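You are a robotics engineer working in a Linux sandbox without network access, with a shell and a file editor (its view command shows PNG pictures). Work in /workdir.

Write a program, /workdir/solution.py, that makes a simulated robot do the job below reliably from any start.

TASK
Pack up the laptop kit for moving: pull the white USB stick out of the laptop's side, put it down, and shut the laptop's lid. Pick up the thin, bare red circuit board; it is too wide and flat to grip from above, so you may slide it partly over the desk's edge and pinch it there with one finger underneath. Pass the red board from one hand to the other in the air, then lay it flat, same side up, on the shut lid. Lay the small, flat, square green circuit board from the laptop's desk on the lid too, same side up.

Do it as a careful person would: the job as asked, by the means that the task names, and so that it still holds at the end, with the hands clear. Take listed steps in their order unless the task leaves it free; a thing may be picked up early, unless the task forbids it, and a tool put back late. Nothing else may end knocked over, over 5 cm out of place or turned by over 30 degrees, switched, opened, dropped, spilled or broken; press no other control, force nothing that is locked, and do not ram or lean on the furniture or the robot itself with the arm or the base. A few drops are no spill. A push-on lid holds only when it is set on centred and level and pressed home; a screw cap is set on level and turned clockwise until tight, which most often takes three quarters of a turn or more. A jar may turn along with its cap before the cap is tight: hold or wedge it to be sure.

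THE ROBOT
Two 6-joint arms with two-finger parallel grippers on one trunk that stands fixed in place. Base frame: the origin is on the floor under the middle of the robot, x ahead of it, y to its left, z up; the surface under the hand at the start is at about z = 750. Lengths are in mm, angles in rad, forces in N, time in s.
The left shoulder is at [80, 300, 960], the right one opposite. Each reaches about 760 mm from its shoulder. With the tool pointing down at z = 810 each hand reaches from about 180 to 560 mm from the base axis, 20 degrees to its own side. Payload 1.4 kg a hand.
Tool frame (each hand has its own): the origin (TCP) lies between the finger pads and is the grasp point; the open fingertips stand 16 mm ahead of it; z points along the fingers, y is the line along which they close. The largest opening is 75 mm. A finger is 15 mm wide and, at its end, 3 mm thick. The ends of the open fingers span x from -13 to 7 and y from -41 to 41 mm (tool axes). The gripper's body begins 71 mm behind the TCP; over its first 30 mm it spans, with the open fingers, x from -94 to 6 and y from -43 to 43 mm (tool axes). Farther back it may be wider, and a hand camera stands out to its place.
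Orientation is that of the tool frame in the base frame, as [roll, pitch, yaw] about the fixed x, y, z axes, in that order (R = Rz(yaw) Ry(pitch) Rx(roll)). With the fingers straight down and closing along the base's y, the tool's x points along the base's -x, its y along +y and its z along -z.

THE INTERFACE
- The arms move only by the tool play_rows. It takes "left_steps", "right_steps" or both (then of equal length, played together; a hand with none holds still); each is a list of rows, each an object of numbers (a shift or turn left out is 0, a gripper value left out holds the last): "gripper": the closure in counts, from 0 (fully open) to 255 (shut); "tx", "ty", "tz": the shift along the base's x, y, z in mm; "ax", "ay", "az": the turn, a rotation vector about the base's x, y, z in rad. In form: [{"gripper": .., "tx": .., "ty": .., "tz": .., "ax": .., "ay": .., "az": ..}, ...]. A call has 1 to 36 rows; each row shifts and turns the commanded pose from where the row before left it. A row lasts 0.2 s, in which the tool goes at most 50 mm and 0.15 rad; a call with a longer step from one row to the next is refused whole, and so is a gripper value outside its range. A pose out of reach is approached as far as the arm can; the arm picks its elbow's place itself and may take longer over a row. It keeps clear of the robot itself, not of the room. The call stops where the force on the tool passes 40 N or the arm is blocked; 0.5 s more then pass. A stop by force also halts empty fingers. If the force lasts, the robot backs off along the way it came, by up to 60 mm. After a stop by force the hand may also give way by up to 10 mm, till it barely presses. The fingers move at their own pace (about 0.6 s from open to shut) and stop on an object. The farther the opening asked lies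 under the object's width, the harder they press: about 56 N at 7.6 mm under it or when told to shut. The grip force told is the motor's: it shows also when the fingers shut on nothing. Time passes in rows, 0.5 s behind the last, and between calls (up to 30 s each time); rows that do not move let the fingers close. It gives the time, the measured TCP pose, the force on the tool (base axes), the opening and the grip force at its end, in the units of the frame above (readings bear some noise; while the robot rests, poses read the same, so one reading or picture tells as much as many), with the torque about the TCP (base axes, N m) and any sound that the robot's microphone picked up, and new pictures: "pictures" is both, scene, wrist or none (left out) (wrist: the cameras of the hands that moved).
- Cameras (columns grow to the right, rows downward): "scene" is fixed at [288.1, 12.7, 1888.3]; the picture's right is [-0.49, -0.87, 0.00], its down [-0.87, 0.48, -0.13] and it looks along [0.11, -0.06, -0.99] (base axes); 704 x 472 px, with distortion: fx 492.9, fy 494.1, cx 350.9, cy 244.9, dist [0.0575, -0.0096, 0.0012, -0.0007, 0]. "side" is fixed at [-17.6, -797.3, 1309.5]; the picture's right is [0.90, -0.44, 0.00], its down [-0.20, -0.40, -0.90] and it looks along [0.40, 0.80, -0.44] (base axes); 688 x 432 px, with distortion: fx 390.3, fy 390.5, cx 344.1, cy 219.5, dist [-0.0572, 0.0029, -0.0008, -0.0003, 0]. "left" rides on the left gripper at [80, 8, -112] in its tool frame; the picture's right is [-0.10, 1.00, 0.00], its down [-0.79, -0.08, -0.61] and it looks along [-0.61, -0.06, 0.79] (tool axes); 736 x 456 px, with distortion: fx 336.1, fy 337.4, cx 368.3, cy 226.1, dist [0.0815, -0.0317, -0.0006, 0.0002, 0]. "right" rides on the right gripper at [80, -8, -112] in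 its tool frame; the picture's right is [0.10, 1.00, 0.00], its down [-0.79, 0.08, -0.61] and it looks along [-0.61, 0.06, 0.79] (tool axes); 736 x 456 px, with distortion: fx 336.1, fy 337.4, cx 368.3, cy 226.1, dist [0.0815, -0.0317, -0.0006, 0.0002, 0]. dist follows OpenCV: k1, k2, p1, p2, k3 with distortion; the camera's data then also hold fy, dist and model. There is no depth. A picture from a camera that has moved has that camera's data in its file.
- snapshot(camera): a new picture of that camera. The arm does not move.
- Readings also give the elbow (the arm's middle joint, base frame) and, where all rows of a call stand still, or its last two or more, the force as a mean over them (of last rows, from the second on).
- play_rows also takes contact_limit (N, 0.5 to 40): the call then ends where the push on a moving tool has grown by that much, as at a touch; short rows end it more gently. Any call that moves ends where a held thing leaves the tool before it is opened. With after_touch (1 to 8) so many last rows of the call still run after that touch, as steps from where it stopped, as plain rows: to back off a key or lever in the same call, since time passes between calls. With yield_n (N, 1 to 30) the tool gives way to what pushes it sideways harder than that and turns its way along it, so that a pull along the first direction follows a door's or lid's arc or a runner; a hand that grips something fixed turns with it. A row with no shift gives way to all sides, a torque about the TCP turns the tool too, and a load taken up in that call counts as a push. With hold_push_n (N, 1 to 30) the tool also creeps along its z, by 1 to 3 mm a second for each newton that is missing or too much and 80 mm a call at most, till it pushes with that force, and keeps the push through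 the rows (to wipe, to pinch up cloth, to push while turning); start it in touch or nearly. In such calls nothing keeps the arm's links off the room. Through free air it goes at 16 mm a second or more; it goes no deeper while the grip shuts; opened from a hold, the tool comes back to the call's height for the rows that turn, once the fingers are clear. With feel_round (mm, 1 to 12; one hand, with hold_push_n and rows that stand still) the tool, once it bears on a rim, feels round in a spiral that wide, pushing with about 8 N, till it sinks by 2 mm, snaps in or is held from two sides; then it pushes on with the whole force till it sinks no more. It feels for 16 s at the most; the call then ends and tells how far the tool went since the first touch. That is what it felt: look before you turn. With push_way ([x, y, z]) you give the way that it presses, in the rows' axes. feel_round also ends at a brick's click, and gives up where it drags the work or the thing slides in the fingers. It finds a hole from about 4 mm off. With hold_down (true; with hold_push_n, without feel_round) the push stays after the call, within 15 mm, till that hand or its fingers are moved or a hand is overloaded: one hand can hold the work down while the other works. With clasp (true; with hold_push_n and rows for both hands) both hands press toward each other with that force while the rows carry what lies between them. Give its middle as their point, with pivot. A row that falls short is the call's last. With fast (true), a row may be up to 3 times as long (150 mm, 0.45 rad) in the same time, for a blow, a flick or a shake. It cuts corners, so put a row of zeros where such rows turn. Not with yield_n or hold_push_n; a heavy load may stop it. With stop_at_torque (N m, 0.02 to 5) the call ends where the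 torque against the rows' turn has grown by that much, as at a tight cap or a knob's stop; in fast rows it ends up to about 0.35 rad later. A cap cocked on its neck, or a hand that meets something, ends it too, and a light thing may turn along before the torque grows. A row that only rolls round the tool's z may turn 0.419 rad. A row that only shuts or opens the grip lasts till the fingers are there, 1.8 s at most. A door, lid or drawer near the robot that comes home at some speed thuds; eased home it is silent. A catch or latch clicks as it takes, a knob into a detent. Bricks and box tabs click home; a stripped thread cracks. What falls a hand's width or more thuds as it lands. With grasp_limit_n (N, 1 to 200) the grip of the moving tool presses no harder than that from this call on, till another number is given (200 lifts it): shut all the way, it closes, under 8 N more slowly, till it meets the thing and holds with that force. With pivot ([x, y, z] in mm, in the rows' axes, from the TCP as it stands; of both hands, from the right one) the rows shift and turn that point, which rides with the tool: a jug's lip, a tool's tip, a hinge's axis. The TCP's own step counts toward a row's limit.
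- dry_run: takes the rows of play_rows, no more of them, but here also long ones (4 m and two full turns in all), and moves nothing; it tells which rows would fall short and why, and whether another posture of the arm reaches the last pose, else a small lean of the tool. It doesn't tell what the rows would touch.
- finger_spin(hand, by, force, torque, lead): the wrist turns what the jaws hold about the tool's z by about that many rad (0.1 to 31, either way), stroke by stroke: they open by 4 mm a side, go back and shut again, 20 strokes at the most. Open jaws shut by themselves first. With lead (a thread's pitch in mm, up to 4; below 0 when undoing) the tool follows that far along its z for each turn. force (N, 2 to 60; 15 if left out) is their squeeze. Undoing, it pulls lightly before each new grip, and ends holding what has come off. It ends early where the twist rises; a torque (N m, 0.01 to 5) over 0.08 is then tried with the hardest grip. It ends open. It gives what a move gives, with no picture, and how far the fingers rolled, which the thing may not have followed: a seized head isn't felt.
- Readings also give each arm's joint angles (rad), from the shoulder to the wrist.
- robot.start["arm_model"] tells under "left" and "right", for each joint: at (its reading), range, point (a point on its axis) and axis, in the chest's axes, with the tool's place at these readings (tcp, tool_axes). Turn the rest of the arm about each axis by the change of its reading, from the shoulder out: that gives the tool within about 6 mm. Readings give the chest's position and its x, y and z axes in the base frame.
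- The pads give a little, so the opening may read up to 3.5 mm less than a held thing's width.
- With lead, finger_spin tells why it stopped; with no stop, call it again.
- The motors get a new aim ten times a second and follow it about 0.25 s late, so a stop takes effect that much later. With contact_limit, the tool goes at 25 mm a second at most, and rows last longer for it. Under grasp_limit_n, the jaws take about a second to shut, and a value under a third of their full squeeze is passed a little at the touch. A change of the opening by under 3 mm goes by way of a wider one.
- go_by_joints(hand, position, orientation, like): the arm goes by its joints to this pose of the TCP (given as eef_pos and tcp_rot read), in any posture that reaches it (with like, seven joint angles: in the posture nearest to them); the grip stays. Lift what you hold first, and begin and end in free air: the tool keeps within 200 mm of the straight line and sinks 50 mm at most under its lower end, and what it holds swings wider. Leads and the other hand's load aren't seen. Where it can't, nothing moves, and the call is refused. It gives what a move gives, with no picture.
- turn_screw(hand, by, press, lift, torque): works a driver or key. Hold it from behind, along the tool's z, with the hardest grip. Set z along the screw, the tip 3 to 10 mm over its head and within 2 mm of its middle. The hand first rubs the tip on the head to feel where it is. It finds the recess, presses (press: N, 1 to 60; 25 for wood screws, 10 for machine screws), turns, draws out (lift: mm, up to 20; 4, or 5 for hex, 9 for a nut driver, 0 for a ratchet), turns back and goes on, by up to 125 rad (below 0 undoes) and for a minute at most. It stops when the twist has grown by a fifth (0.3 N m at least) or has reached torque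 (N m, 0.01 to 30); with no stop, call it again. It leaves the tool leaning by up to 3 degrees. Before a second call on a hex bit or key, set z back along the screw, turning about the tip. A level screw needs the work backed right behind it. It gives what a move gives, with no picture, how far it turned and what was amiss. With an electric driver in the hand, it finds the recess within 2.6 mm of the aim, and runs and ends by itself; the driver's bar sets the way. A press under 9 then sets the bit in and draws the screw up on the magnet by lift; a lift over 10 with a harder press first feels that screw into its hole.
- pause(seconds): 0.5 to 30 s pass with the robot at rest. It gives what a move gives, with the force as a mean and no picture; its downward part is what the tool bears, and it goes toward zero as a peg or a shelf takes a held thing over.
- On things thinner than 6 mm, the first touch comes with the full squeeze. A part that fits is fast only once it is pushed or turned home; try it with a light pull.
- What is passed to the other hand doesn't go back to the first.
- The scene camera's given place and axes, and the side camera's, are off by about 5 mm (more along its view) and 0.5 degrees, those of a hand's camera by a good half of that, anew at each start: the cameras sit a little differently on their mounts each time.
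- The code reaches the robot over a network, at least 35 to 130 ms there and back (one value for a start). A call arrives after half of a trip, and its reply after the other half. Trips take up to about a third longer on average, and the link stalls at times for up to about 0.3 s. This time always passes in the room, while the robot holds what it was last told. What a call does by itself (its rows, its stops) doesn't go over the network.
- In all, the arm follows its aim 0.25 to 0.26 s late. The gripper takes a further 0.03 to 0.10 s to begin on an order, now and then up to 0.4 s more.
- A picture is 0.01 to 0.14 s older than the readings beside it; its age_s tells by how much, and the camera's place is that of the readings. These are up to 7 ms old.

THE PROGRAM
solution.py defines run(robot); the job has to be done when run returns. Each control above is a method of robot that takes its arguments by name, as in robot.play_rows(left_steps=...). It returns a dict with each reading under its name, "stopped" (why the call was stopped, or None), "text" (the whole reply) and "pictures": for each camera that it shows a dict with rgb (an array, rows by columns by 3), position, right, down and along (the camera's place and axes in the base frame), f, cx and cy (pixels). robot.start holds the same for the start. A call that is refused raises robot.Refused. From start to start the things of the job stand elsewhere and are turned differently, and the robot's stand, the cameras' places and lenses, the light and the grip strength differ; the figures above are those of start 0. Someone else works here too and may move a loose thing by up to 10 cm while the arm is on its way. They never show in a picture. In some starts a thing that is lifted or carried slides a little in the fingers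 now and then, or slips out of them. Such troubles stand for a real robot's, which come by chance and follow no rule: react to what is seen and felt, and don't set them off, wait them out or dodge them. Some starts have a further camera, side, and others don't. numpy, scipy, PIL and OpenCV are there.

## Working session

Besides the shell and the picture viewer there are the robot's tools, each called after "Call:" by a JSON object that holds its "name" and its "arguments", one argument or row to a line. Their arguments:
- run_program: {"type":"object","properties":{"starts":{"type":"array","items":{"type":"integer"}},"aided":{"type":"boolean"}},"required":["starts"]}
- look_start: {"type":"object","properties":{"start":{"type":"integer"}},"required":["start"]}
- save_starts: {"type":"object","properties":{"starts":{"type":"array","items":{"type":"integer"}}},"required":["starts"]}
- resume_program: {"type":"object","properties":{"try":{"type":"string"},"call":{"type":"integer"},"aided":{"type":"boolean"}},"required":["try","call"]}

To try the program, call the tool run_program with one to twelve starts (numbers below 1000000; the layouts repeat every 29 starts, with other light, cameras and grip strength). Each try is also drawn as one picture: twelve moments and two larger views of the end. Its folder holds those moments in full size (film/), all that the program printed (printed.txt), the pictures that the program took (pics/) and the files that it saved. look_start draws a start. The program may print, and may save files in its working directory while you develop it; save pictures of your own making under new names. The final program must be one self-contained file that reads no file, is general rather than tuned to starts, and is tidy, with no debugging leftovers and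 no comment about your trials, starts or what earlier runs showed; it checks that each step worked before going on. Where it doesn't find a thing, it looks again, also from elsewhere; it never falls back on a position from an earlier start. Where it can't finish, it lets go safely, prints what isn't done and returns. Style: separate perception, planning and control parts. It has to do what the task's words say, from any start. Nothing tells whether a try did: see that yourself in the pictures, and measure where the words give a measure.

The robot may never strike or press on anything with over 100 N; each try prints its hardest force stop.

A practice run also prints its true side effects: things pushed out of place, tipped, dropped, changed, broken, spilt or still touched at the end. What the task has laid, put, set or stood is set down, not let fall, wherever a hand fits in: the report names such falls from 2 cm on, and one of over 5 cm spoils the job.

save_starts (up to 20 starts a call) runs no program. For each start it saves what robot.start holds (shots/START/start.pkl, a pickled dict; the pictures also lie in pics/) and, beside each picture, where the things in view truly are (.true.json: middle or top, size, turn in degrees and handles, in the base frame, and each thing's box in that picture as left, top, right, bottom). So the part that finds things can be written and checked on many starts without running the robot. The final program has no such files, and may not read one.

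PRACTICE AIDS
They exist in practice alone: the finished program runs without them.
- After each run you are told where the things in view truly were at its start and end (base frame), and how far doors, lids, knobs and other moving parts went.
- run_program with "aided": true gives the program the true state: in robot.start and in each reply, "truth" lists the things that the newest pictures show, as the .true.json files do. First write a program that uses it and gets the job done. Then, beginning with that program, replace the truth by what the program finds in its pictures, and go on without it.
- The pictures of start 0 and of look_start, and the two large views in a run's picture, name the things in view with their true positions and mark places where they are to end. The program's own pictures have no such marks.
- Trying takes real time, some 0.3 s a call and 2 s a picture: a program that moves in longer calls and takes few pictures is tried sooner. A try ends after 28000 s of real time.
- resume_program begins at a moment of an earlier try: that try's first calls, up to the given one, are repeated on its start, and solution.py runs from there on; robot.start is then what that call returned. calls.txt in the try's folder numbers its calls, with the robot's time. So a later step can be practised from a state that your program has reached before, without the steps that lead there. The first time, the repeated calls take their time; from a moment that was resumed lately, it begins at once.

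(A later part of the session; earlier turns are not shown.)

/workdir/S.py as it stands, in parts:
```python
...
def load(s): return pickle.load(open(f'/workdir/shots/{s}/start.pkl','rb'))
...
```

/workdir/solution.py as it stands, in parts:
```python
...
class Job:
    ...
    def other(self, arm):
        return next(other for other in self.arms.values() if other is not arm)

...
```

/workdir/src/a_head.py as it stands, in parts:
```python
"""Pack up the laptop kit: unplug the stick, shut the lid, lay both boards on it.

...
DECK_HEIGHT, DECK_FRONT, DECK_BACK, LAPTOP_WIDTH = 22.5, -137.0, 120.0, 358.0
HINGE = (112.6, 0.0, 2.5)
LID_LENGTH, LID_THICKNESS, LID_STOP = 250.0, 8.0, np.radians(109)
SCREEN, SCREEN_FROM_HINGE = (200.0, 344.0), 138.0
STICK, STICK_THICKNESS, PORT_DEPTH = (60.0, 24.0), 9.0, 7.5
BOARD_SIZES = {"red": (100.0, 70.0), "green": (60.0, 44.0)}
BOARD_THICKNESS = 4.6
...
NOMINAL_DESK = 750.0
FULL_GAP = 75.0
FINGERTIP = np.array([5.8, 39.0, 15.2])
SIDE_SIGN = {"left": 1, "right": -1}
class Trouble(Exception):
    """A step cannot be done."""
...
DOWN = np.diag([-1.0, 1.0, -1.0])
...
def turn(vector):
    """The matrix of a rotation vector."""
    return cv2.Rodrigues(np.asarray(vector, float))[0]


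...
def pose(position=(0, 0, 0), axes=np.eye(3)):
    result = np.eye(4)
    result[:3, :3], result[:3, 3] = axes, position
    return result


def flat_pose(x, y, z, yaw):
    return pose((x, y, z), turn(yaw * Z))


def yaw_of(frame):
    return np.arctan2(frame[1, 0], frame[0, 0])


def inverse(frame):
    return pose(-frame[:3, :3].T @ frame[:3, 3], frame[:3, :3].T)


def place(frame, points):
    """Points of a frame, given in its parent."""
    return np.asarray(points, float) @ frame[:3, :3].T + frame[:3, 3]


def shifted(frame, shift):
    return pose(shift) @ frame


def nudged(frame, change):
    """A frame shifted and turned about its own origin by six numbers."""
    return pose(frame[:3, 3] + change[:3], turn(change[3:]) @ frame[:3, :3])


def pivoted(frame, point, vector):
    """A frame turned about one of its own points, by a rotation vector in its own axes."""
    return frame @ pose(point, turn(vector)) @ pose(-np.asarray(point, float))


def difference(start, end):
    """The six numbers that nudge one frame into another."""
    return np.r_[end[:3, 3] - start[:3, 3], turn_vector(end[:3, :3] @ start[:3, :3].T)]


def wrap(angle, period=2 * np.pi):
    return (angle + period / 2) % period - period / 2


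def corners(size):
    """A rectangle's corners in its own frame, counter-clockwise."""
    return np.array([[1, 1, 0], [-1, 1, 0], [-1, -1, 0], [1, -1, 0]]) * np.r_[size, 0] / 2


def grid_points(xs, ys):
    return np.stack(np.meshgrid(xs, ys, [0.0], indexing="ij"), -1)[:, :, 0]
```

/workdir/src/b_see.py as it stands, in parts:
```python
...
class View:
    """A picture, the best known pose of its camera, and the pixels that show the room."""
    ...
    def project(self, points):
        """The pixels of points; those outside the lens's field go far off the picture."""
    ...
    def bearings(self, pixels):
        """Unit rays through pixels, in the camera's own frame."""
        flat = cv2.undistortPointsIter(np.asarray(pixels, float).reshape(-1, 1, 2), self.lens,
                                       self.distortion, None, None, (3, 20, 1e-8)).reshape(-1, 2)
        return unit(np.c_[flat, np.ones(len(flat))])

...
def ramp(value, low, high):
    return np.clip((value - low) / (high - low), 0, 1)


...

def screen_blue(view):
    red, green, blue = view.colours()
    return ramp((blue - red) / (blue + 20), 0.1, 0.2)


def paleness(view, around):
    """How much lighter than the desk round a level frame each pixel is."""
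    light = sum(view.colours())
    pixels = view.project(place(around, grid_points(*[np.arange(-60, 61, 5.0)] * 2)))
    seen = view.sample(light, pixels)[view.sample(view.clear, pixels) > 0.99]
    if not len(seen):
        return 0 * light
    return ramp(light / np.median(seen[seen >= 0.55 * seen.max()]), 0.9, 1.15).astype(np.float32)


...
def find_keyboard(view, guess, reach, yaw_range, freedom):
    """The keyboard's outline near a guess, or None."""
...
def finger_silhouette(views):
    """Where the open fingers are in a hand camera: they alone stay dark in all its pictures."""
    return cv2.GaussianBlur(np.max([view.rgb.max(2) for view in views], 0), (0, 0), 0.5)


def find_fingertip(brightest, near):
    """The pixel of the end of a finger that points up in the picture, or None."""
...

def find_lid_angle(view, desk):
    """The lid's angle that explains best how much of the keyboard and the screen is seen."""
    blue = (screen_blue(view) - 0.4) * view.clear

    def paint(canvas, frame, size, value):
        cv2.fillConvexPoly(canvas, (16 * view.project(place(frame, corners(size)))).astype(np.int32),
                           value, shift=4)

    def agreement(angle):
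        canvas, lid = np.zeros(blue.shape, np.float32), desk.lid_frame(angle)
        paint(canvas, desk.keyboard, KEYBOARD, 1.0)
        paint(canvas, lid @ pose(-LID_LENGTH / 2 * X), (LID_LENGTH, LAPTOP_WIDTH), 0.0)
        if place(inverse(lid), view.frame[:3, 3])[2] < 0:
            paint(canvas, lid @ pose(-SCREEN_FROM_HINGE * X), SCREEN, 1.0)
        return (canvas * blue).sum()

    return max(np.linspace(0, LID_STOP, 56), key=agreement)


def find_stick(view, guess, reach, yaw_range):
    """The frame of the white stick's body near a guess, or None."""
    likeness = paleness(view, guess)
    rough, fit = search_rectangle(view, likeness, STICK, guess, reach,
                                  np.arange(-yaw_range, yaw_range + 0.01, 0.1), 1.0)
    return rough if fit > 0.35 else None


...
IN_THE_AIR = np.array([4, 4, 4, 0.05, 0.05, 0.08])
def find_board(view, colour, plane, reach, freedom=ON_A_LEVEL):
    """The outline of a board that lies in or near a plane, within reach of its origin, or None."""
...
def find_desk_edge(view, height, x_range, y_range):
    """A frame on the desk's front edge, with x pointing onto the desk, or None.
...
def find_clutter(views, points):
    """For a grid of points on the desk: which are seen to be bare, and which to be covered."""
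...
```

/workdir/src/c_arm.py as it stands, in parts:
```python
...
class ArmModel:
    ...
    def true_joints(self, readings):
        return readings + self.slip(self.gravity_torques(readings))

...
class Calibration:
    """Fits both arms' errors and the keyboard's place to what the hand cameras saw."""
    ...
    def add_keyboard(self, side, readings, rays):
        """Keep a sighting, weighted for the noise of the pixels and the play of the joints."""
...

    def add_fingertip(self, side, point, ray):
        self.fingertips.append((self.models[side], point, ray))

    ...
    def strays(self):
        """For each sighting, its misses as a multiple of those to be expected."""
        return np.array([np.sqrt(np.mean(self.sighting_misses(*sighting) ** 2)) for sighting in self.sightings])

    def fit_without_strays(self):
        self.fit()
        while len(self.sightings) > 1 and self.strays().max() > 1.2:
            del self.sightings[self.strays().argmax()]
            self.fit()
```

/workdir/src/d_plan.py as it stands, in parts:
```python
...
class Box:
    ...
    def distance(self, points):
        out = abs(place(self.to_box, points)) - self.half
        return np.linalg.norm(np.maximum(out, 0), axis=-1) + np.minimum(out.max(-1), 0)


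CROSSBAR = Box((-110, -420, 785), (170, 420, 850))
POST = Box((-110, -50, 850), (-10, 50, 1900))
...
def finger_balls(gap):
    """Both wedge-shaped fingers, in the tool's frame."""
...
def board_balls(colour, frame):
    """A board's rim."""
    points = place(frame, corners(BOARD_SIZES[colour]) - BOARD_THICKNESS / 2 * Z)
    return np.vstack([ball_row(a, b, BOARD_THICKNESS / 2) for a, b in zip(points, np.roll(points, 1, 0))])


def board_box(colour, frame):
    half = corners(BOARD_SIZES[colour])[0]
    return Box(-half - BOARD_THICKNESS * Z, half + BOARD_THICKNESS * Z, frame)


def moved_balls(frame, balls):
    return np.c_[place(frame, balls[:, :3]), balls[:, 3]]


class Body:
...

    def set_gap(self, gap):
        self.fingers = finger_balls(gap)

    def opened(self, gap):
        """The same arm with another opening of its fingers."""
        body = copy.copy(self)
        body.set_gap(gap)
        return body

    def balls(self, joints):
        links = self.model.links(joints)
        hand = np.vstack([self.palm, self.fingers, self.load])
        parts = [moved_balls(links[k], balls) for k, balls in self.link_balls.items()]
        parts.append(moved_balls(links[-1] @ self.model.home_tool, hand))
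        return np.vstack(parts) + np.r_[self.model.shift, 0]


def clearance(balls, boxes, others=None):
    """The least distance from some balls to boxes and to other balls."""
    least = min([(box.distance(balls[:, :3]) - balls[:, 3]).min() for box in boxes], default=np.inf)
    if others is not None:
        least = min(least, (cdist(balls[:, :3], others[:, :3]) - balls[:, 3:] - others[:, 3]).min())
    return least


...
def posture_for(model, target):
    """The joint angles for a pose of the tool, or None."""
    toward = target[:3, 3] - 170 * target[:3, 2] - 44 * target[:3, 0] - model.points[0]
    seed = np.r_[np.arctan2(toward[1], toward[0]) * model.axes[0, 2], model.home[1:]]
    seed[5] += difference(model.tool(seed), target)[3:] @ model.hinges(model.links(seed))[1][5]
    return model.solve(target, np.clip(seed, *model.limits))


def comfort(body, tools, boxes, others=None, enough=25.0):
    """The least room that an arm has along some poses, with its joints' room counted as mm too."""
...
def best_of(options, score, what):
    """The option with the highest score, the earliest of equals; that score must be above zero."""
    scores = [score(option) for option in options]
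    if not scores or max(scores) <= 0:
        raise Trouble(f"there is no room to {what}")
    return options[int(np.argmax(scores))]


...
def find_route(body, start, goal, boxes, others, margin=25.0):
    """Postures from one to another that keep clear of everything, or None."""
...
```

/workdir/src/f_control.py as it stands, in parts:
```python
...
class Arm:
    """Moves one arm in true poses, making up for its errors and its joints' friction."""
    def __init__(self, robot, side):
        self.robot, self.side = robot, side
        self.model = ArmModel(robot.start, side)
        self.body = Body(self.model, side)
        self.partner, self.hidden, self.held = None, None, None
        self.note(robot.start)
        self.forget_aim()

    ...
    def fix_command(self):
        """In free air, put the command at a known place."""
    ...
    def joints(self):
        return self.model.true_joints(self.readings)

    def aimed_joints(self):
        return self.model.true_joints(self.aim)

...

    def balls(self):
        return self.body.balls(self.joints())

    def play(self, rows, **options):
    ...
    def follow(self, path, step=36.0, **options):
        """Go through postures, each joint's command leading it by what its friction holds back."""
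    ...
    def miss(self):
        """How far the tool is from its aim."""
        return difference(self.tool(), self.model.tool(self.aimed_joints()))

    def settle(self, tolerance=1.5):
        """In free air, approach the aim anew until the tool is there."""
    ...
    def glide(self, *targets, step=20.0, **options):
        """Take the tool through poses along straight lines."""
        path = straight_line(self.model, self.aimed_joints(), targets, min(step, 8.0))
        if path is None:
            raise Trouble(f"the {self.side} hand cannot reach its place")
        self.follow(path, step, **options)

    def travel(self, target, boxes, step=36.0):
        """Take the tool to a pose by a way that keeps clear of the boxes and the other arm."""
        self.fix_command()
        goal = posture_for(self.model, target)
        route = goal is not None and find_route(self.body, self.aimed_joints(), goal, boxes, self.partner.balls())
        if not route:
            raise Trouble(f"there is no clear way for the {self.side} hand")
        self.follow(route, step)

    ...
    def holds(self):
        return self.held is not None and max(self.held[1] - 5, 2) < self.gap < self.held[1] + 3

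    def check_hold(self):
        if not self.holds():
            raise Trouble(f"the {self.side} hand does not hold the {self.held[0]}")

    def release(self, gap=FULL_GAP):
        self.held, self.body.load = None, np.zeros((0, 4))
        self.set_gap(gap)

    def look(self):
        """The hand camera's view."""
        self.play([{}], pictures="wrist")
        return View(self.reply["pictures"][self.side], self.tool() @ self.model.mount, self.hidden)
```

```bash
cd /workdir && df -h . | tail -1 && python3 - <<'E'
import re
p='src/b_see.py';s=open(p).read()
a=s.index('def screen_blue');b=s.index('def paleness');s=s[:a]+s[b:]
a=s.index('def find_lid_angle');b=s.index('def find_stick');s=s[:a]+s[b:]
open(p,'w').write(s)
p='src/a_head.py';s=open(p).read()
s=s.replace("SCREEN, SCREEN_FROM_HINGE = (200.0, 344.0), 138.0\n","")
open(p,'w').write(s)
E
cat > src/e_grips.py <<'E'


# ======================================================================
# Planning: the desk, and where the hands go on it
# ======================================================================

OVERHANG = 36.0
PINCH_GAP = 40.0
HANDOVER_DEPTH = 9.0
CARRY_ROOM = 14.0


class Desk:
    """What is known of the desk and the things on it."""

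    def __init__(self, keyboard):
        self.keyboard = keyboard
        self.lid_angles = [LID_STOP]
        self.edge = None
        self.boards = {}
        self.clutter = []
        self.bare_points, self.bare_room = np.zeros((0, 3)), np.zeros(0)

    def height(self):
        return self.keyboard[2, 3] - DECK_HEIGHT

    def at_port(self, out):
        """The frame of a stick's body in the middle of the laptop's left side, drawn out this far."""
        return self.keyboard @ flat_pose((DECK_FRONT + DECK_BACK) / 2, LAPTOP_WIDTH / 2 + 5 + STICK[0] / 2 + out,
                                         -PORT_DEPTH, np.pi / 2)

    def drawn_out(self, stick):
        return place(inverse(self.at_port(0)), stick[:3, 3])[0]

    def lid_frame(self, angle):
        return self.keyboard @ pose(HINGE, turn(angle * Y))

    def lid_box(self, angle):
        return Box((-LID_LENGTH, -LAPTOP_WIDTH / 2, 0), (5, LAPTOP_WIDTH / 2, LID_THICKNESS),
                   self.lid_frame(angle))

    def on_lid(self, x=0.0, y=0.0):
        """The frame of a board that lies on the shut lid, this far from its middle."""
        return self.lid_frame(0) @ pose((x - LID_LENGTH / 2, y, LID_THICKNESS + BOARD_THICKNESS))

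    def on_desk(self, x, y):
        return flat_pose(x, y, self.height() + BOARD_THICKNESS, 0)

    def inside_lid(self, points):
        """How far points are from the shut lid's rim, seen from above; below 0 outside."""
        local = place(inverse(self.on_lid()), points)[..., :2]
        return ((LID_LENGTH / 2, LAPTOP_WIDTH / 2) - abs(local)).min(-1)

    def inside_edge(self, points):
        return place(inverse(self.edge), points)[..., 0]

    def support_under(self, points):
        return np.where(self.inside_lid(points) > 0, self.on_lid()[2, 3] - BOARD_THICKNESS, self.height())

    def is_laid(self, colour):
        """Whether a board lies on the lid with all its corners."""
        return self.inside_lid(place(self.boards[colour], corners(BOARD_SIZES[colour]))).min() > 5

    def overhanging(self, y):
        """The frame of the red board when it sticks out over the desk's edge."""
        along = (y - self.edge[1, 3]) / self.edge[1, 1]
        return self.edge @ pose((BOARD_SIZES["red"][0] / 2 - OVERHANG, along, BOARD_THICKNESS))

    def top(self):
        edge = flat_pose(190, 0, self.height(), 0) if self.edge is None else self.edge
        return Box((0, -1500, -100), (1500, 1500, 0), edge)

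    def laptop(self):
        base = Box((DECK_FRONT, -LAPTOP_WIDTH / 2, -DECK_HEIGHT), (DECK_BACK, LAPTOP_WIDTH / 2, 0), self.keyboard)
        return [base] + [self.lid_box(angle) for angle in self.lid_angles]

    def board_boxes(self, but=None):
        return [board_box(colour, frame) for colour, frame in self.boards.items() if colour != but]

    def tall_things(self):
        return [CROSSBAR, POST] + self.clutter

    def around(self, colour, board):
        """What a hand must keep clear of while it holds a board that lies in this frame."""
        beside = self.inside_lid(board[:3, 3]) < 0
        return self.tall_things() + self.board_boxes(colour) + (self.laptop() if beside else [])

    def below(self, colour):
        """What a board must be carried over."""
        return [self.top()] + self.laptop() + self.clutter + self.board_boxes(colour)

    def everything(self):
        return [CROSSBAR, POST] + self.below(None)

    def map_things(self, points, bare, covered):
        """Keep the bare places of a grid, and take wide unknown things to be as high as a mouse."""
        step = points[1, 0, 0] - points[0, 0, 0]
        on_desk = self.inside_edge(points) > 0
        known = np.min([box.distance(points) - 45 for box in self.laptop()]
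                       + [box.distance(points) - 12 for box in self.board_boxes()], 0) < 0
        room = step * cv2.distanceTransform(np.pad(bare & on_desk, 1).astype(np.uint8), cv2.DIST_L2, 5)[1:-1, 1:-1]
        self.bare_points, self.bare_room = points[room > 0], room[room > 0]
        wide = cv2.morphologyEx((covered & on_desk & ~known).astype(np.uint8), cv2.MORPH_OPEN,
                                np.ones((int(20 / step),) * 2))
        count, labels = cv2.connectedComponents(wide)
        self.clutter = [Box(points[labels == k].min(0), points[labels == k].max(0) + 42 * Z)
                        for k in range(1, count)]


def stick_grip(stick):
    """The tool over the stick's outer end, with its camera toward the laptop."""
    return stick @ pose((13, 0, FINGERTIP[2] - STICK_THICKNESS - 2.5), DOWN)


def lid_hook(desk, angle, radius):
    """The left tool's pose whose shut fingers reach round the lid's side and lie against its back."""
    lid, box, fingers = desk.lid_frame(angle), desk.lid_box(angle), finger_balls(0)
    dip = np.interp(angle, np.radians([30, 100]), np.radians([75, 5]))
    axes = desk.keyboard[:3, :3] @ turn(np.radians(35) * Z) @ turn((dip - np.pi / 2) * X) @ DOWN
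    tool = pose(place(lid, (-radius, LAPTOP_WIDTH / 2 - 28, 90)), axes)
    for _ in range(20):
        tool = shifted(tool, -clearance(moved_balls(tool, fingers), [box]) * lid[:3, 2])
    return tool


def plan_lid(body, desk):
    """The poses that bring the fingers from beside the open lid to behind it, and those that shut it."""
    def poses(radius):
        arc = [lid_hook(desk, angle, radius) for angle in np.linspace(LID_STOP, 0, 23)]
        behind = shifted(arc[0], 12 * desk.lid_frame(LID_STOP)[:3, 2])
        return [behind @ pose(-95 * Z), behind] + arc

    best = best_of([poses(radius) for radius in (185, 170, 155)],
                   lambda path: comfort(body, path, desk.tall_things(), enough=12), "shut the lid")
    return best[:2], best[2:]


def aligned(board, like):
    """A board's frame, or the same turned by half a turn, whichever is nearer to another frame."""
    return board if board[:3, 0] @ like[:3, 0] > 0 else board @ flat_pose(0, 0, 0, np.pi)


class EdgeGrip:
    """A way to hold a board from above, with a finger at each of two opposite edges."""

    def __init__(self, colour, quarters=0, lean=0.0, along=0.0, depth=BOARD_THICKNESS + 0.5):
        """The tips reach this deep below the top face, this far along the edges from their middle."""
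        self.width, self.depth, self.lean = BOARD_SIZES[colour][1 - quarters % 2], depth, lean
        self.opening = min(self.width + 20, FULL_GAP)
        upright = flat_pose(0, 0, 0, quarters * np.pi / 2) @ pose(
            (along, 0, FINGERTIP[2] - depth + 7 * abs(np.sin(lean))), DOWN)
        self.on_board = pivoted(upright, FINGERTIP[2] * Z, lean * Y)

    def tool(self, board):
        return board @ self.on_board

    def approach(self, board, side=1):
        """The poses that bring the open fingers round the board.

        Where it is nearly as wide as their opening, the hand leans: one finger comes down well
        beside the board and slides up against it, and as the hand then straightens, the other
        finger has all the spare room to itself.
        """
        grip, spare, up = self.tool(board), (self.opening - self.width) / 2, (self.depth + 9) * board[:3, 2]
        if spare > 6:
            return [shifted(grip, up), grip]
        tip, lean = (0, side * self.opening / 2, FINGERTIP[2]), side * (self.depth + 7) / self.opening * X

        def at(outside, lean):
            return pivoted(grip @ pose(side * (outside - spare) * Y), tip, lean)

        return [shifted(at(8, lean), up), at(8, lean), at(-4, lean), at(-6, 0 * lean)]


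def edge_grips(colour, leans):
    return [EdgeGrip(colour, quarters, lean) for lean in leans for quarters in (0, 2, 1, 3)
            if BOARD_SIZES[colour][1 - quarters % 2] < FULL_GAP]


def plan_pick(body, desk, colour):
    """The edge grip with most room for a board where it lies."""
    board = desk.boards[colour]

    def score(grip):
        return comfort(body.opened(grip.opening), grip.approach(board), desk.around(colour, board), enough=20)

    return best_of(edge_grips(colour, (0.0, 0.2)), score, f"take the {colour} board")


def plan_lay(body, desk, colour, in_hand, places):
    """The frame, at one of these places, in which the hand can best lay the board that it holds."""
    def score(board):
        tool = board @ inverse(in_hand)
        room = min(comfort(body, [tool], desk.around(colour, board), enough=20),
                   clearance(board_balls(colour, board), desk.board_boxes(colour)))
        return room - abs(wrap(yaw_of(tool) - np.pi))

    options = [spot @ flat_pose(0, 0, 0, yaw) for spot in places for yaw in np.arange(8) * np.pi / 4]
    return best_of(options, score, f"lay the {colour} board")


def low_line(hand, start, end, boxes):
    """Poses that carry a hand's balls from one pose to another, no higher than the boxes need."""
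    change = difference(start, end)
    length = np.linalg.norm(change[:2])
    parts = np.linspace(0, 1, int(length / 12) + 4)
    tools = [nudged(start, change * part) for part in parts]
    heights = []
    for tool in tools:
        tool = shifted(tool, (min(start[2, 3], end[2, 3]) - tool[2, 3]) * Z)
        while clearance(moved_balls(tool, hand), boxes) < CARRY_ROOM:
            tool = shifted(tool, 2 * Z)
        heights.append(tool[2, 3])
    heights = (np.array(heights) - 0.7 * length * abs(parts - parts[:, None])).max(1)
    return [shifted(tool, (height - tool[2, 3]) * Z) for tool, height in zip(tools, heights)] + [end]


def slide_line(start, end):
    """A board's frames on its way over the desk; it turns in the middle part of the way."""
    change = difference(start, end)
    return [nudged(start, change * np.repeat([part, ramp(part, 0.1, 0.9)], 3)) for part in np.linspace(0, 1, 11)]


def level_tool(position, heading, dip):
    """The right tool pointing along a heading and a little downward, one finger above the other."""
    return pose(position, turn((heading - np.pi / 2) * Z) @ turn(-(dip + np.pi / 2) * X))


class Pinch:
    """The poses for pinching the overhanging board from its right side."""

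    def __init__(self, desk, board, heading, dip):
        self.board, self.dip = aligned(board, desk.edge), dip
        rim = place(inverse(desk.edge) @ self.board, (-30, -BOARD_SIZES["red"][1] / 2, -BOARD_THICKNESS / 2))
        point = place(desk.edge, (-20, rim[1] + 10, rim[2]))
        self.before = level_tool(point - 30 * desk.edge[:3, 1], heading, dip + 0.26)
        self.around = level_tool(point, heading, dip)
        self.lifted = shifted(self.around, 32 * Z)
        self.over_desk = shifted(self.around, 48 * Z + 60 * desk.edge[:3, 0])
        self.in_hand = inverse(level_tool(point, heading, 0)) @ self.board

    def room(self, body, desk):
        poses = [self.before, self.around, self.lifted, self.over_desk]
        body = body.opened(PINCH_GAP)
        return min(comfort(body, poses, desk.tall_things()), 15 + comfort(body, poses[:2], [desk.top()]))


def plan_pinch(body, desk, boards):
    """The flattest pinch with enough room, for any of these places of the board."""
    options = [Pinch(desk, board, heading, dip) for board in boards
               for dip in np.radians([16, 20, 24, 28, 33]) for heading in np.radians([90, 82, 74])]
    return best_of(options, lambda pinch: pinch.room(body, desk) - 12 * pinch.dip, "pinch the red board")


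class Slide:
    """A way to bring the red board from where it lies to its place over the desk's edge."""

    def __init__(self, start, goal):
        self.grip = EdgeGrip("red", lean=0.2)
        self.boards = slide_line(start, goal)
        self.turning = abs(difference(start, goal)[5])
        self.tools = [self.grip.tool(board) for board in self.boards]

    def swept(self):
        """The balls of the board and the fingers' ends along the way."""
        tips = finger_balls(FULL_GAP + 12)
        tips = tips[tips[:, 2] > -15]
        return np.vstack([board_balls("red", board) for board in self.boards]
                         + [moved_balls(tool, tips) for tool in self.tools])


def plan_slide(body, desk, goal):
    """Which way round to take the red board so that the hand can bring it to its goal."""
    board = desk.boards["red"]

    def score(slide):
        poses = slide.grip.approach(slide.boards[0]) + slide.tools
        return comfort(body.opened(FULL_GAP), poses, desk.tall_things()) - slide.turning

    options = [Slide(board @ flat_pose(0, 0, 0, yaw), goal) for yaw in (0, np.pi)]
    return best_of(options, score, "slide the red board")


def free_spot(desk, keep_off):
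    """A bare place for the green board, near to where it lies and away from some balls."""
    points = desk.bare_points
    if len(points):
        room = np.minimum(desk.bare_room, cdist(points[:, :2], keep_off[:, :2]).min(1) - 15)
        stretch = np.linalg.norm(points[:, :2] - (60, -300), axis=1)
        score = (np.minimum(room, 52) - 0.04 * np.linalg.norm(points - desk.boards["green"][:3, 3], axis=1)
                 - np.maximum(abs(stretch - 350) - 90, 0))
        if room[score.argmax()] > 38:
            return desk.on_desk(*points[score.argmax(), :2])
    raise Trouble("there is no bare place on the desk")


def taking_grip(board, giver):
    """The taking hand's grip on the red board, well beside the fingers of the giving tool."""
    along = np.clip(place(inverse(board), giver[:3, 3])[0] + 38, -20, 30)
    return EdgeGrip("red", along=along, depth=HANDOVER_DEPTH)


def plan_handover(giver, taker, desk, in_hand):
    """The giving tool's pose, low over the lid, at which the other hand can take the board."""
    options = []
    for x, y, heading in itertools.product((-35, -55), (20, -30, -70), np.radians([75, 60, 45])):
        tool = level_tool((0, 0, 0), heading, 0.3)
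        options.append(shifted(tool, desk.on_lid(x, y)[:3, 3] + 34 * Z - (tool @ in_hand)[:3, 3]))

    def score(tool):
        room = comfort(giver, [tool, tool @ pose(-50 * Z)], desk.tall_things())
        if room <= 0:
            return room
        others = giver.balls(posture_for(giver.model, tool))[:-len(giver.load)]
        poses = taking_grip(tool @ in_hand, tool).approach(tool @ in_hand)
        return min(room, 8 + comfort(taker.opened(FULL_GAP), poses, desk.tall_things(), others))

    return best_of(options, score, "pass the board")
E
cat > src/g_look.py <<'E'


# ======================================================================
# Looking about
# ======================================================================

# Places for the left hand from which its camera sees the keyboard: the tool's offset from
# the keyboard's middle, its roll, and its lean about x and y. The right hand mirrors them.
KEYBOARD_VIEWS = [(-140, 230, 100, 0.7, -0.8, 0.0), (-80, 80, 120, 1.1, -0.5, -0.8),
                  (-80, 120, 90, 0.4, 0.6, -0.6), (-20, 150, 100, -0.6, -0.7, 0.0),
                  (-20, 220, 80, -0.9, -0.7, -0.6), (-140, 120, 100, -1.8, 0.5, -0.4),
                  (-30, 120, 90, 1.4, -0.6, 0.2)]
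LEVEL_KEYBOARD = [20, 20, 1e-3, 1e-3, 1e-3, 0.1]


class Lookout:
    """Moves the cameras about and keeps the record of the desk up to date."""

    def __init__(self, robot, left, right):
        self.robot, self.left, self.right = robot, left, right
        self.desk = Desk(flat_pose(470, 0, NOMINAL_DESK + DECK_HEIGHT, 0))

    def park(self, arm):
        arm.travel(pose((330, 330 * SIDE_SIGN[arm.side], self.desk.height() + 150), DOWN), self.desk.everything())

    def fixed_view(self, camera):
        return View(self.robot.snapshot(camera=camera)["pictures"][camera])

    def find_laptop(self):
        for camera in ("scene", "side", "left", "right"):
            if camera in self.robot.start["pictures"]:
                outline = find_keyboard(self.fixed_view(camera), self.desk.keyboard, (200, 250), 0.5, LEVEL_KEYBOARD)
                if outline is not None:
                    return outline.frame
        raise Trouble("the laptop's keyboard is not seen")

    def tour_keyboard(self, arm):
        """The hand camera's views of the keyboard, each with the joints' readings."""
        sign, shots = SIDE_SIGN[arm.side], []
        arm.set_gap(FULL_GAP)
        for x, y, z, roll, lean_x, lean_y in KEYBOARD_VIEWS:
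            axes = turn((sign * lean_x, lean_y, 0)) @ turn(sign * roll * Z) @ DOWN
            route = arm.route_to(pose(self.desk.keyboard[:3, 3] + (x, sign * y, z), axes), self.desk.everything())
            if route is not None:
                arm.follow(route)
                shots.append((arm.look(), arm.readings))
        self.park(arm)
        return shots

    def sight_fingers(self, arm, views, calibration):
        """Learn which pixels the fingers hide, and give their tips to the calibration."""
        view = View(self.robot.start["pictures"][arm.side], arm.model.mount)
        brightest = finger_silhouette(views + [view])
        arm.hidden = cv2.dilate((brightest < 70).astype(np.uint8), np.ones((9, 9))) > 0
        for tip in (FINGERTIP, FINGERTIP * [1, -1, 1]):
            pixel = find_fingertip(brightest, view.project(tip))
            if pixel is not None:
                calibration.add_fingertip(arm.side, tip, view.bearings(pixel)[0])

    def calibrate(self):
        """Find where the laptop truly is, and with it the errors of both arms."""
        desk, arms = self.desk, (self.left, self.right)
        desk.keyboard = self.find_laptop()
        shots = {arm: self.tour_keyboard(arm) for arm in arms}
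        calibration = Calibration({arm.side: arm.model for arm in arms}, desk.keyboard)
        for arm in arms:
            self.sight_fingers(arm, [view for view, _ in shots[arm]], calibration)
        for reach, yaw_range, freedom in (((60, 60), 0.15, [20, 20, 20, 0.1, 0.1, 0.1]),
                                          ((9, 9), 0.0, [4, 4, 4, 0.015, 0.015, 0.015])):
            calibration.sightings = []
            for arm in arms:
                for view, readings in shots[arm]:
                    view.frame = arm.model.tool(arm.model.true_joints(readings)) @ arm.model.mount
                    view.clear[arm.hidden] = 0
                    outline = find_keyboard(view, calibration.keyboard, reach, yaw_range, freedom)
                    if outline is not None:
                        calibration.add_keyboard(arm.side, readings, outline.rays)
            calibration.fit_without_strays()
        if min(calibration.count(arm.side) for arm in arms) < 4:
            raise Trouble("the hands' cameras did not see the keyboard well enough")
        desk.keyboard = calibration.keyboard

    def find_stick(self):
        """The stick's frame, in its port or on the desk beside the laptop."""
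        arm, desk = self.left, self.desk
        arm.set_gap(FULL_GAP)
        for out, height in ((10, 45), (50, 70), (-20, 90)):
            arm.travel(shifted(stick_grip(desk.at_port(out)), height * Z), desk.everything())
            stick = find_stick(arm.look(), desk.at_port(30), (45, 90), 0.5)
            if stick is not None:
                return stick
        raise Trouble("the white stick is not seen")

    def keyboard_shows(self):
        return find_keyboard(self.fixed_view("scene"), self.desk.keyboard, (30, 30), 0.05, LEVEL_KEYBOARD) is not None

    def spot_board(self, view, colour):
        """The outline of a board that lies flat on the desk or on the lid, or None."""
        desk = self.desk
        for level, reach, on_lid in ((desk.on_desk(365, -330), (165, 260), False), (desk.on_lid(), (125, 180), True)):
            outline = find_board(view, colour, level, reach)
            if outline is not None and (desk.inside_lid(outline.frame[:3, 3]) > 0) == on_lid:
                return outline
        return None

    def survey(self):
        """Find both boards, the desk's edge and the bare places on the desk's right part."""
        arm, desk = self.right, self.desk
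        x, y = desk.on_lid()[:2, 3]
        views, outlines = [], {colour: [] for colour in BOARD_SIZES}
        arm.set_gap(FULL_GAP)
        for spot in ((250, -340), (340, -340), (430, -340), (x - 130, y - 40), (x - 40, y - 40), (300, -470)):
            arm.travel(pose((*spot, desk.height() + 210), DOWN), desk.everything())
            views.append(arm.look())
            for colour, found in outlines.items():
                found += filter(None, [self.spot_board(views[-1], colour)])
            if desk.edge is None:
                desk.edge = find_desk_edge(views[-1], desk.height(), (175, x - LID_LENGTH / 2 - 40), (-560, -150))
            if len(views) >= 3 and all(outlines.values()) and desk.edge is not None:
                break
        for colour, found in outlines.items():
            if not found:
                raise Trouble(f"the {colour} board is not seen")
            desk.boards[colour] = max(found[::-1], key=lambda outline: outline.support.sum() // 15).frame
        if desk.edge is None:
            raise Trouble("the desk's edge is not seen")
        points = grid_points(np.arange(180, 640, 4.0), np.arange(-660, -60, 4.0)) + desk.height() * Z
        desk.map_things(points, *find_clutter(views, points))

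    def check_board(self, arm, colour, expected):
        """Measure from close by a board that should lie in this frame."""
        outline = find_board(arm.look(), colour, expected, (30, 30))
        if outline is None:
            raise Trouble(f"the {colour} board is not where it should be")
        self.desk.boards[colour] = aligned(outline.frame, expected)
        return self.desk.boards[colour]
E
cat > src/h_job.py <<'E'


# ======================================================================
# The job
# ======================================================================

ATTEMPTS = 6
STICK_OUT = 45.0


class Job:
    """The steps. Each one checks its result, and can be begun anew from wherever things stand."""

    def __init__(self, robot):
        self.robot = robot
        self.left, self.right = Arm(robot, "left"), Arm(robot, "right")
        self.left.partner, self.right.partner = self.right, self.left
        self.lookout = Lookout(robot, self.left, self.right)
        self.desk = self.lookout.desk
        self.pinched, self.passed = False, False

    def unplug_stick(self):
        arm, desk = self.left, self.desk
        stick = self.lookout.find_stick()
        if desk.drawn_out(stick) < STICK_OUT / 2:
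            grip, outward = stick_grip(stick), desk.keyboard[:3, 1]
            arm.set_gap(STICK[1] + 22)
            arm.glide(shifted(grip, 22 * Z))
            arm.settle()
            arm.glide(grip, step=8)
            arm.grip("white stick", STICK[1])
            for pull in (20, 32, 44, 56):
                arm.glide(shifted(grip, pull * outward), step=4)
                if difference(grip, arm.tool())[:3] @ outward > 18:
                    break
            else:
                raise Trouble("the stick does not come out")
            arm.glide(shifted(grip, STICK_OUT * outward), step=6)
            self.set_down(arm)
            if desk.drawn_out(self.lookout.find_stick()) < STICK_OUT / 2:
                raise Trouble("the stick is still at its port")

    def shut_lid(self):
        arm, desk = self.left, self.desk
        arm.set_gap(0)
        (beside, behind), arc = plan_lid(arm.body, desk)
        arm.travel(beside, desk.everything())
        arm.glide(behind)
        desk.lid_angles = np.linspace(0, LID_STOP, 7)
        arm.glide(*arc[:-2], step=12)
        arm.glide(*arc[-2:], shifted(arc[-1], -13 * Z), step=5)
        ajar = self.height_above_support(arm)
        arm.glide(shifted(arc[-1], 60 * Z))
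        if abs(ajar) > 6:
            raise Trouble("the fingers did not come to rest on a shut lid")
        desk.lid_angles = [0.0]
        self.lookout.park(arm)
        if self.lookout.keyboard_shows():
            desk.lid_angles = np.linspace(0, LID_STOP, 7)
            raise Trouble("the lid is still open")

    def pass_red(self):
        """Take up the red board with the right hand and give it to the left."""
        if not self.pinched:
            self.lookout.survey()
            self.slide_red()
            self.pinch_red()
        self.hand_over()

    def slide_red(self):
        arm, desk = self.right, self.desk
        goal = plan_pinch(arm.body, desk, [desk.overhanging(y) for y in (-425, -410, -440, -395, -455)]).board
        slide = plan_slide(arm.body, desk, goal)
        if clearance(slide.swept(), desk.board_boxes("red")) < 12:
            self.pick_up(arm, "green")
            self.put_down(arm, "green", [free_spot(desk, slide.swept())])
        board = self.take(arm, "red", slide.grip, slide.boards[0])
        if desk.inside_lid(board[:3, 3]) > 0:
            self.carry(arm, "red", slide.grip.tool(goal))
        else:
            arm.glide(*[shifted(tool, 1.5 * Z) for tool in Slide(board, goal).tools], step=10)
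        self.set_down(arm, opening=False)
        arm.check_hold()
        self.let_go(arm)
        self.lookout.check_board(arm, "red", goal)

    def pinch_red(self):
        arm, desk = self.right, self.desk
        if not 5 < desk.inside_edge(desk.boards["red"][:3, 3]) < 22:
            raise Trouble("the red board does not overhang as it should")
        pinch = plan_pinch(arm.body, desk, [desk.boards["red"]])
        arm.set_gap(PINCH_GAP)
        arm.travel(pinch.before, desk.everything())
        arm.settle()
        arm.glide(pinch.around, step=10)
        arm.glide(shifted(pinch.around, 4 * Z), step=10)
        arm.grip("red board", BOARD_THICKNESS)
        self.note_load(arm, "red", pinch.in_hand)
        arm.glide(pinch.lifted, pinch.over_desk, step=12)
        arm.check_hold()
        self.pinched = True

    def hand_over(self):
        giver, taker, desk = self.right, self.left, self.desk
        self.carry(giver, "red", plan_handover(giver.body, taker.body, desk, giver.in_hand))
        board = giver.tool() @ giver.in_hand
        taker.set_gap(FULL_GAP)
        taker.travel(taking_grip(board, giver.tool()).tool(board) @ pose(-50 * Z), desk.everything())
        outline = find_board(taker.look(), "red", board, (30, 30), IN_THE_AIR)
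        giver.check_hold()
        if outline is None:
            raise Trouble("the left hand does not see the red board")
        board = aligned(outline.frame, board)
        grip = taking_grip(board, giver.tool())
        self.close_on(taker, "red", grip, board)
        giver.check_hold()
        giver.release(30)
        self.pinched, self.passed = False, True
        giver.glide(giver.aimed_tool() @ pose(-50 * Z), step=12)

    def lay_board(self, arm, colour):
        """Lay a board on the hand's own half of the lid."""
        desk, sign = self.desk, SIDE_SIGN[arm.side]
        if not arm.holds():
            self.lookout.park(self.left)
            self.lookout.survey()
            if desk.is_laid(colour):
                return
            self.lookout.park(arm.partner)
            self.pick_up(arm, colour)
        self.put_down(arm, colour, [desk.on_lid(x, sign * y) for y in (55, 95, 15) for x in (-20, -50)])
        if not desk.is_laid(colour):
            raise Trouble(f"the {colour} board does not lie on the lid")

    def clear_hands(self):
        for arm in (self.left, self.right):
            self.lookout.park(arm)

    def take(self, arm, colour, grip, expected):
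        """Go to a board that lies in about this frame, measure it and grip it."""
        arm.set_gap(FULL_GAP)
        arm.travel(shifted(grip.tool(expected), 38 * Z), self.desk.everything())
        board = self.lookout.check_board(arm, colour, expected)
        change = difference(expected, board)
        if np.linalg.norm(change[:3]) > 15 or abs(change[5]) > 0.2:
            raise Trouble(f"the {colour} board has moved")
        self.close_on(arm, colour, grip, board)
        return board

    def close_on(self, arm, colour, grip, board):
        first, *others = grip.approach(board)
        if grip.opening < FULL_GAP:
            arm.set_gap(grip.opening)
        arm.glide(first)
        arm.settle()
        for tool in others:
            arm.glide(tool, step=5)
        arm.grip(f"{colour} board", grip.width)
        self.note_load(arm, colour, inverse(grip.on_board))

    def note_load(self, arm, colour, in_hand):
        arm.in_hand, arm.body.load = in_hand, board_balls(colour, in_hand)
        self.desk.boards.pop(colour, None)

    def pick_up(self, arm, colour):
        self.take(arm, colour, plan_pick(arm.body, self.desk, colour), self.desk.boards[colour])

    def carry(self, arm, colour, target):
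        arm.glide(*low_line(arm.body.hand(), arm.aimed_tool(), target, self.desk.below(colour)), step=16)
        arm.check_hold()

    def put_down(self, arm, colour, places):
        board = plan_lay(arm.body, self.desk, colour, arm.in_hand, places)
        self.carry(arm, colour, shifted(board @ inverse(arm.in_hand), 14 * Z))
        self.set_down(arm)
        self.lookout.check_board(arm, colour, board)

    def height_above_support(self, arm, tool=None):
        """How far the fingers and their load are above the desk or the lid."""
        balls = moved_balls(arm.tool() if tool is None else tool, arm.body.hand())
        return (balls[:, 2] - balls[:, 3] - self.desk.support_under(balls[:, :3])).min()

    def set_down(self, arm, opening=True):
        """Lower what a hand holds until it or the fingers bear on what is below."""
        tool = arm.aimed_tool()
        arm.glide(shifted(tool, -(self.height_above_support(arm, tool) + 2) * Z), step=5)
        if opening:
            self.let_go(arm)

    def let_go(self, arm):
        arm.release(min(arm.gap + 18, FULL_GAP))
        tool = arm.aimed_tool()
        arm.glide(tool @ pose(-12 * Z), step=6)
        arm.glide(tool @ pose(-40 * Z))
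        arm.set_gap(FULL_GAP)

    def recover(self, for_good):
        """Bring the hands back to their parking places; a pinched board is kept for another attempt."""
        self.pinched = self.pinched and self.right.holds()
        for arm in (self.left, self.right):
            if arm is self.right and self.pinched and not for_good:
                continue
            try:
                if arm.holds() and not (arm is self.left and self.pinched):
                    self.set_down(arm, opening=False)
                self.let_go(arm)
                self.lookout.park(arm)
            except (Trouble, self.robot.Refused) as trouble:
                print(f"The {arm.side} hand stays where it is: {trouble}.")

    def attempt(self, step):
        for remaining in range(ATTEMPTS, 0, -1):
            try:
                step()
                return True
            except (Trouble, self.robot.Refused) as trouble:
                print(f"Trouble: {trouble}.")
                self.recover(for_good=remaining == 1)
        return False


def run(robot):
    job = Job(robot)
    steps = {"find the laptop": job.lookout.calibrate,
             "unplug the white stick and put it down": job.unplug_stick,
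             "shut the lid": job.shut_lid,
             "pick up the red board and pass it to the other hand": job.pass_red,
             "lay the red board on the lid": lambda: job.lay_board(job.left, "red"),
             "lay the green board on the lid": lambda: job.lay_board(job.right, "green"),
             "take the hands away": job.clear_hands}
    for done, step in enumerate(steps.values()):
        if not job.attempt(step):
            print("Not done: " + "; ".join(list(steps)[done:]) + ".")
            return
    print("The laptop kit is packed.")
E
python3 - <<'E'
p='/workdir/src/f_control.py';s=open(p).read()
s=s.replace('''        self.partner, self.hidden, self.held = None, None, None
''','''        self.partner, self.hidden, self.held, self.in_hand = None, None, None, None
''')
s=s.replace('''    def balls(self):
        return self.body.balls(self.joints())
''','''    def aimed_tool(self):
        return self.model.tool(self.aimed_joints())

    def balls(self):
        return self.body.balls(self.joints())
''')
s=s.replace("difference(self.tool(), self.model.tool(self.aimed_joints()))","difference(self.tool(), self.aimed_tool())")
a=s.index("    def travel(");b=s.index("    def set_gap(")
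s=s[:a]+'''    def route_to(self, target, boxes):
        """Postures that take the tool to a pose, clear of the boxes and the other arm, or None."""
        self.fix_command()
        goal = posture_for(self.model, target)
        if goal is None:
            return None
        return find_route(self.body, self.aimed_joints(), goal, boxes, self.partner.balls())

    def travel(self, target, boxes):
        route = self.route_to(target, boxes)
        if route is None:
            raise Trouble(f"there is no clear way for the {self.side} hand")
        self.follow(route)

'''+s[b:]
open(p,'w').write(s)
p='/workdir/src/d_plan.py';s=open(p).read()
s=s.replace('''    def balls(self, joints):
        links = self.model.links(joints)
        hand = np.vstack([self.palm, self.fingers, self.load])
''','''    def hand(self):
        """The hand and its load, in the tool's frame."""
        return np.vstack([self.palm, self.fingers, self.load])

    def balls(self, joints):
        links = self.model.links(joints)
''').replace("self.model.home_tool, hand))","self.model.home_tool, self.hand()))")
open(p,'w').write(s)
p='/workdir/src/c_arm.py';s=open(p).read()
s=s.replace('''    def add_fingertip(self''','''    def count(self, side):
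        return sum(model is self.models[side] for model, *_ in self.sightings)

    def add_fingertip(self''')
open(p,'w').write(s)
E
cat > dev_head.py <<'E'
# ---- development tracing (not part of the final program)
import pickle, os, time, sys, traceback
np.set_printoptions(precision=1, suppress=True, linewidth=200)
def log(*a):
    with open('log.txt','a') as f: print(*a, file=f)
class Recorder:
    def __init__(self, robot, replay=None, upto=None):
        self.robot=robot; self.Refused=getattr(robot,'Refused',KeyError); self.calls=[]
        self.replay=[] if replay is None else replay['calls'][:upto]
        self.start=robot.start if replay is None else replay['start']
    def __getattr__(self, name):
        def call(**kw):
            k=len(self.calls)
            if k<len(self.replay):
                n,_,r=self.replay[k]
                assert n==name,(k,n,name)
                if isinstance(r,str): self.calls.append((name,kw,r)); raise self.Refused(r)
            else:
                try: r=getattr(self.robot,name)(**kw)
                except self.Refused as e:
                    self.calls.append((name,kw,str(e))); log('REFUSED',name,e); raise
            self.calls.append((name,kw,r))
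            for t in r.get('truth',[]) if r.get('pictures') else []:
                if any(n in t['name'] for n in ('board','stick','laptop lid')):
                    log('      truth',t['name'],t['centre'],t.get('yaw'),t.get('tilt'),t.get('now',''))
            return r
        return call
def _trace():
    play=Arm.play
    def traced(self,rows,**o):
        try: play(self,rows,**o)
        finally:
            names=[f.name for f in traceback.extract_stack()[:-1] if f.name not in('play_commands','follow','attempt','run','_run','<module>','<lambda>','<dictcomp>')][-3:]
            r=self.reply
            log('#%d'%len(self.robot.calls),'t%.0f'%r['clock'],self.side[0],'/'.join(names),'tool',self.tool()[:3,3],'miss',self.miss()[:3],'F',np.array(r[self.side+'_force']),'gap',self.gap,r['stopped'] or '',r.get('sound') or '')
    Arm.play=traced
    def wrap_(name,show):
        f=globals()[name]
        def g(*a,**k):
            t=time.process_time();r=f(*a,**k);s=show(r,*a,**k)
            if s: log('   ',name,s,'(%.1fs)'%(time.process_time()-t))
            return r
        globals()[name]=g
    def fr(F): return '%s yaw %.1f tilt %.1f'%(F[:3,3],np.degrees(yaw_of(F)),np.degrees(np.arccos(min(1,F[2,2]))))
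    wrap_('find_board',lambda r,v,c,p,*a,**k:'%s z%.0f '%(c,p[2,3])+('-' if r is None else fr(r.frame)+' '+str(r.support)))
    wrap_('find_stick',lambda r,*a:'-' if r is None else fr(r))
    wrap_('find_desk_edge',lambda r,*a:'-' if r is None else fr(r))
    wrap_('plan_pinch',lambda r,*a:'dip %.0f at %s'%(np.degrees(r.dip),r.around[:3,3]))
    wrap_('plan_handover',lambda r,*a:str(r[:3,3])+str(r[:3,2]))
    wrap_('free_spot',lambda r,*a:fr(r))
    wrap_('plan_lay',lambda r,*a:fr(r))
    bo=best_of
    def best(options,score,what):
        sc=[]
        def s2(o): sc.append(score(o)); return sc[-1]
        try: return bo(options,s2,what)
        finally: log('    best_of',what,'%.1f'%max(sc),'n',len(sc),'k',int(np.argmax(sc)))
    globals()['best_of']=best
    fit=Calibration.fit_without_strays
    def fit2(self):
        fit(self); log('    cal',len(self.sightings),len(self.fingertips),self.strays(),fr(self.keyboard))
    Calibration.fit_without_strays=fit2
    mt=Desk.map_things
    def mt2(self,*a):
        mt(self,*a); log('    clutter',[(inverse(b.to_box)[:2,3].round().tolist(),b.half[:2].round().tolist()) for b in self.clutter])
    Desk.map_things=mt2
    rec=Job.recover
    def rec2(self,*a,**k):
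        log('!!! TROUBLE',sys.exc_info()[1]); return rec(self,*a,**k)
    Job.recover=rec2
_trace()
_run=run
REPLAY=None
def run(robot):
    r=Recorder(robot,*( (pickle.load(open(REPLAY[0],'rb')),REPLAY[1]) if REPLAY else ()))
    try: _run(r)
    finally:
        pickle.dump({'start':r.start,'calls':r.calls},open('rec.pkl','wb')); log('cpu',time.process_time())
E
cat > build.py <<'E'
import glob,sys
s=''.join(open(f).read() for f in sorted(glob.glob('/workdir/src/[a-z]_*.py')))
if len(sys.argv)>1:
    s+='\n\n'+open('/workdir/dev_head.py').read()
    if len(sys.argv)>3: s+='REPLAY=(%r,%d)\n'%('/workdir/runs/'+sys.argv[2]+'/rec.pkl',int(sys.argv[3]))
    elif sys.argv[1].endswith('.py'): s+=open(sys.argv[1]).read()
open('/workdir/solution.py','w').write(s)
E
python3 build.py dev && python3 -c "import ast;ast.parse(open('solution.py').read())"
```

```text
/dev/vda        252G  2.1G   80G   3% /
```

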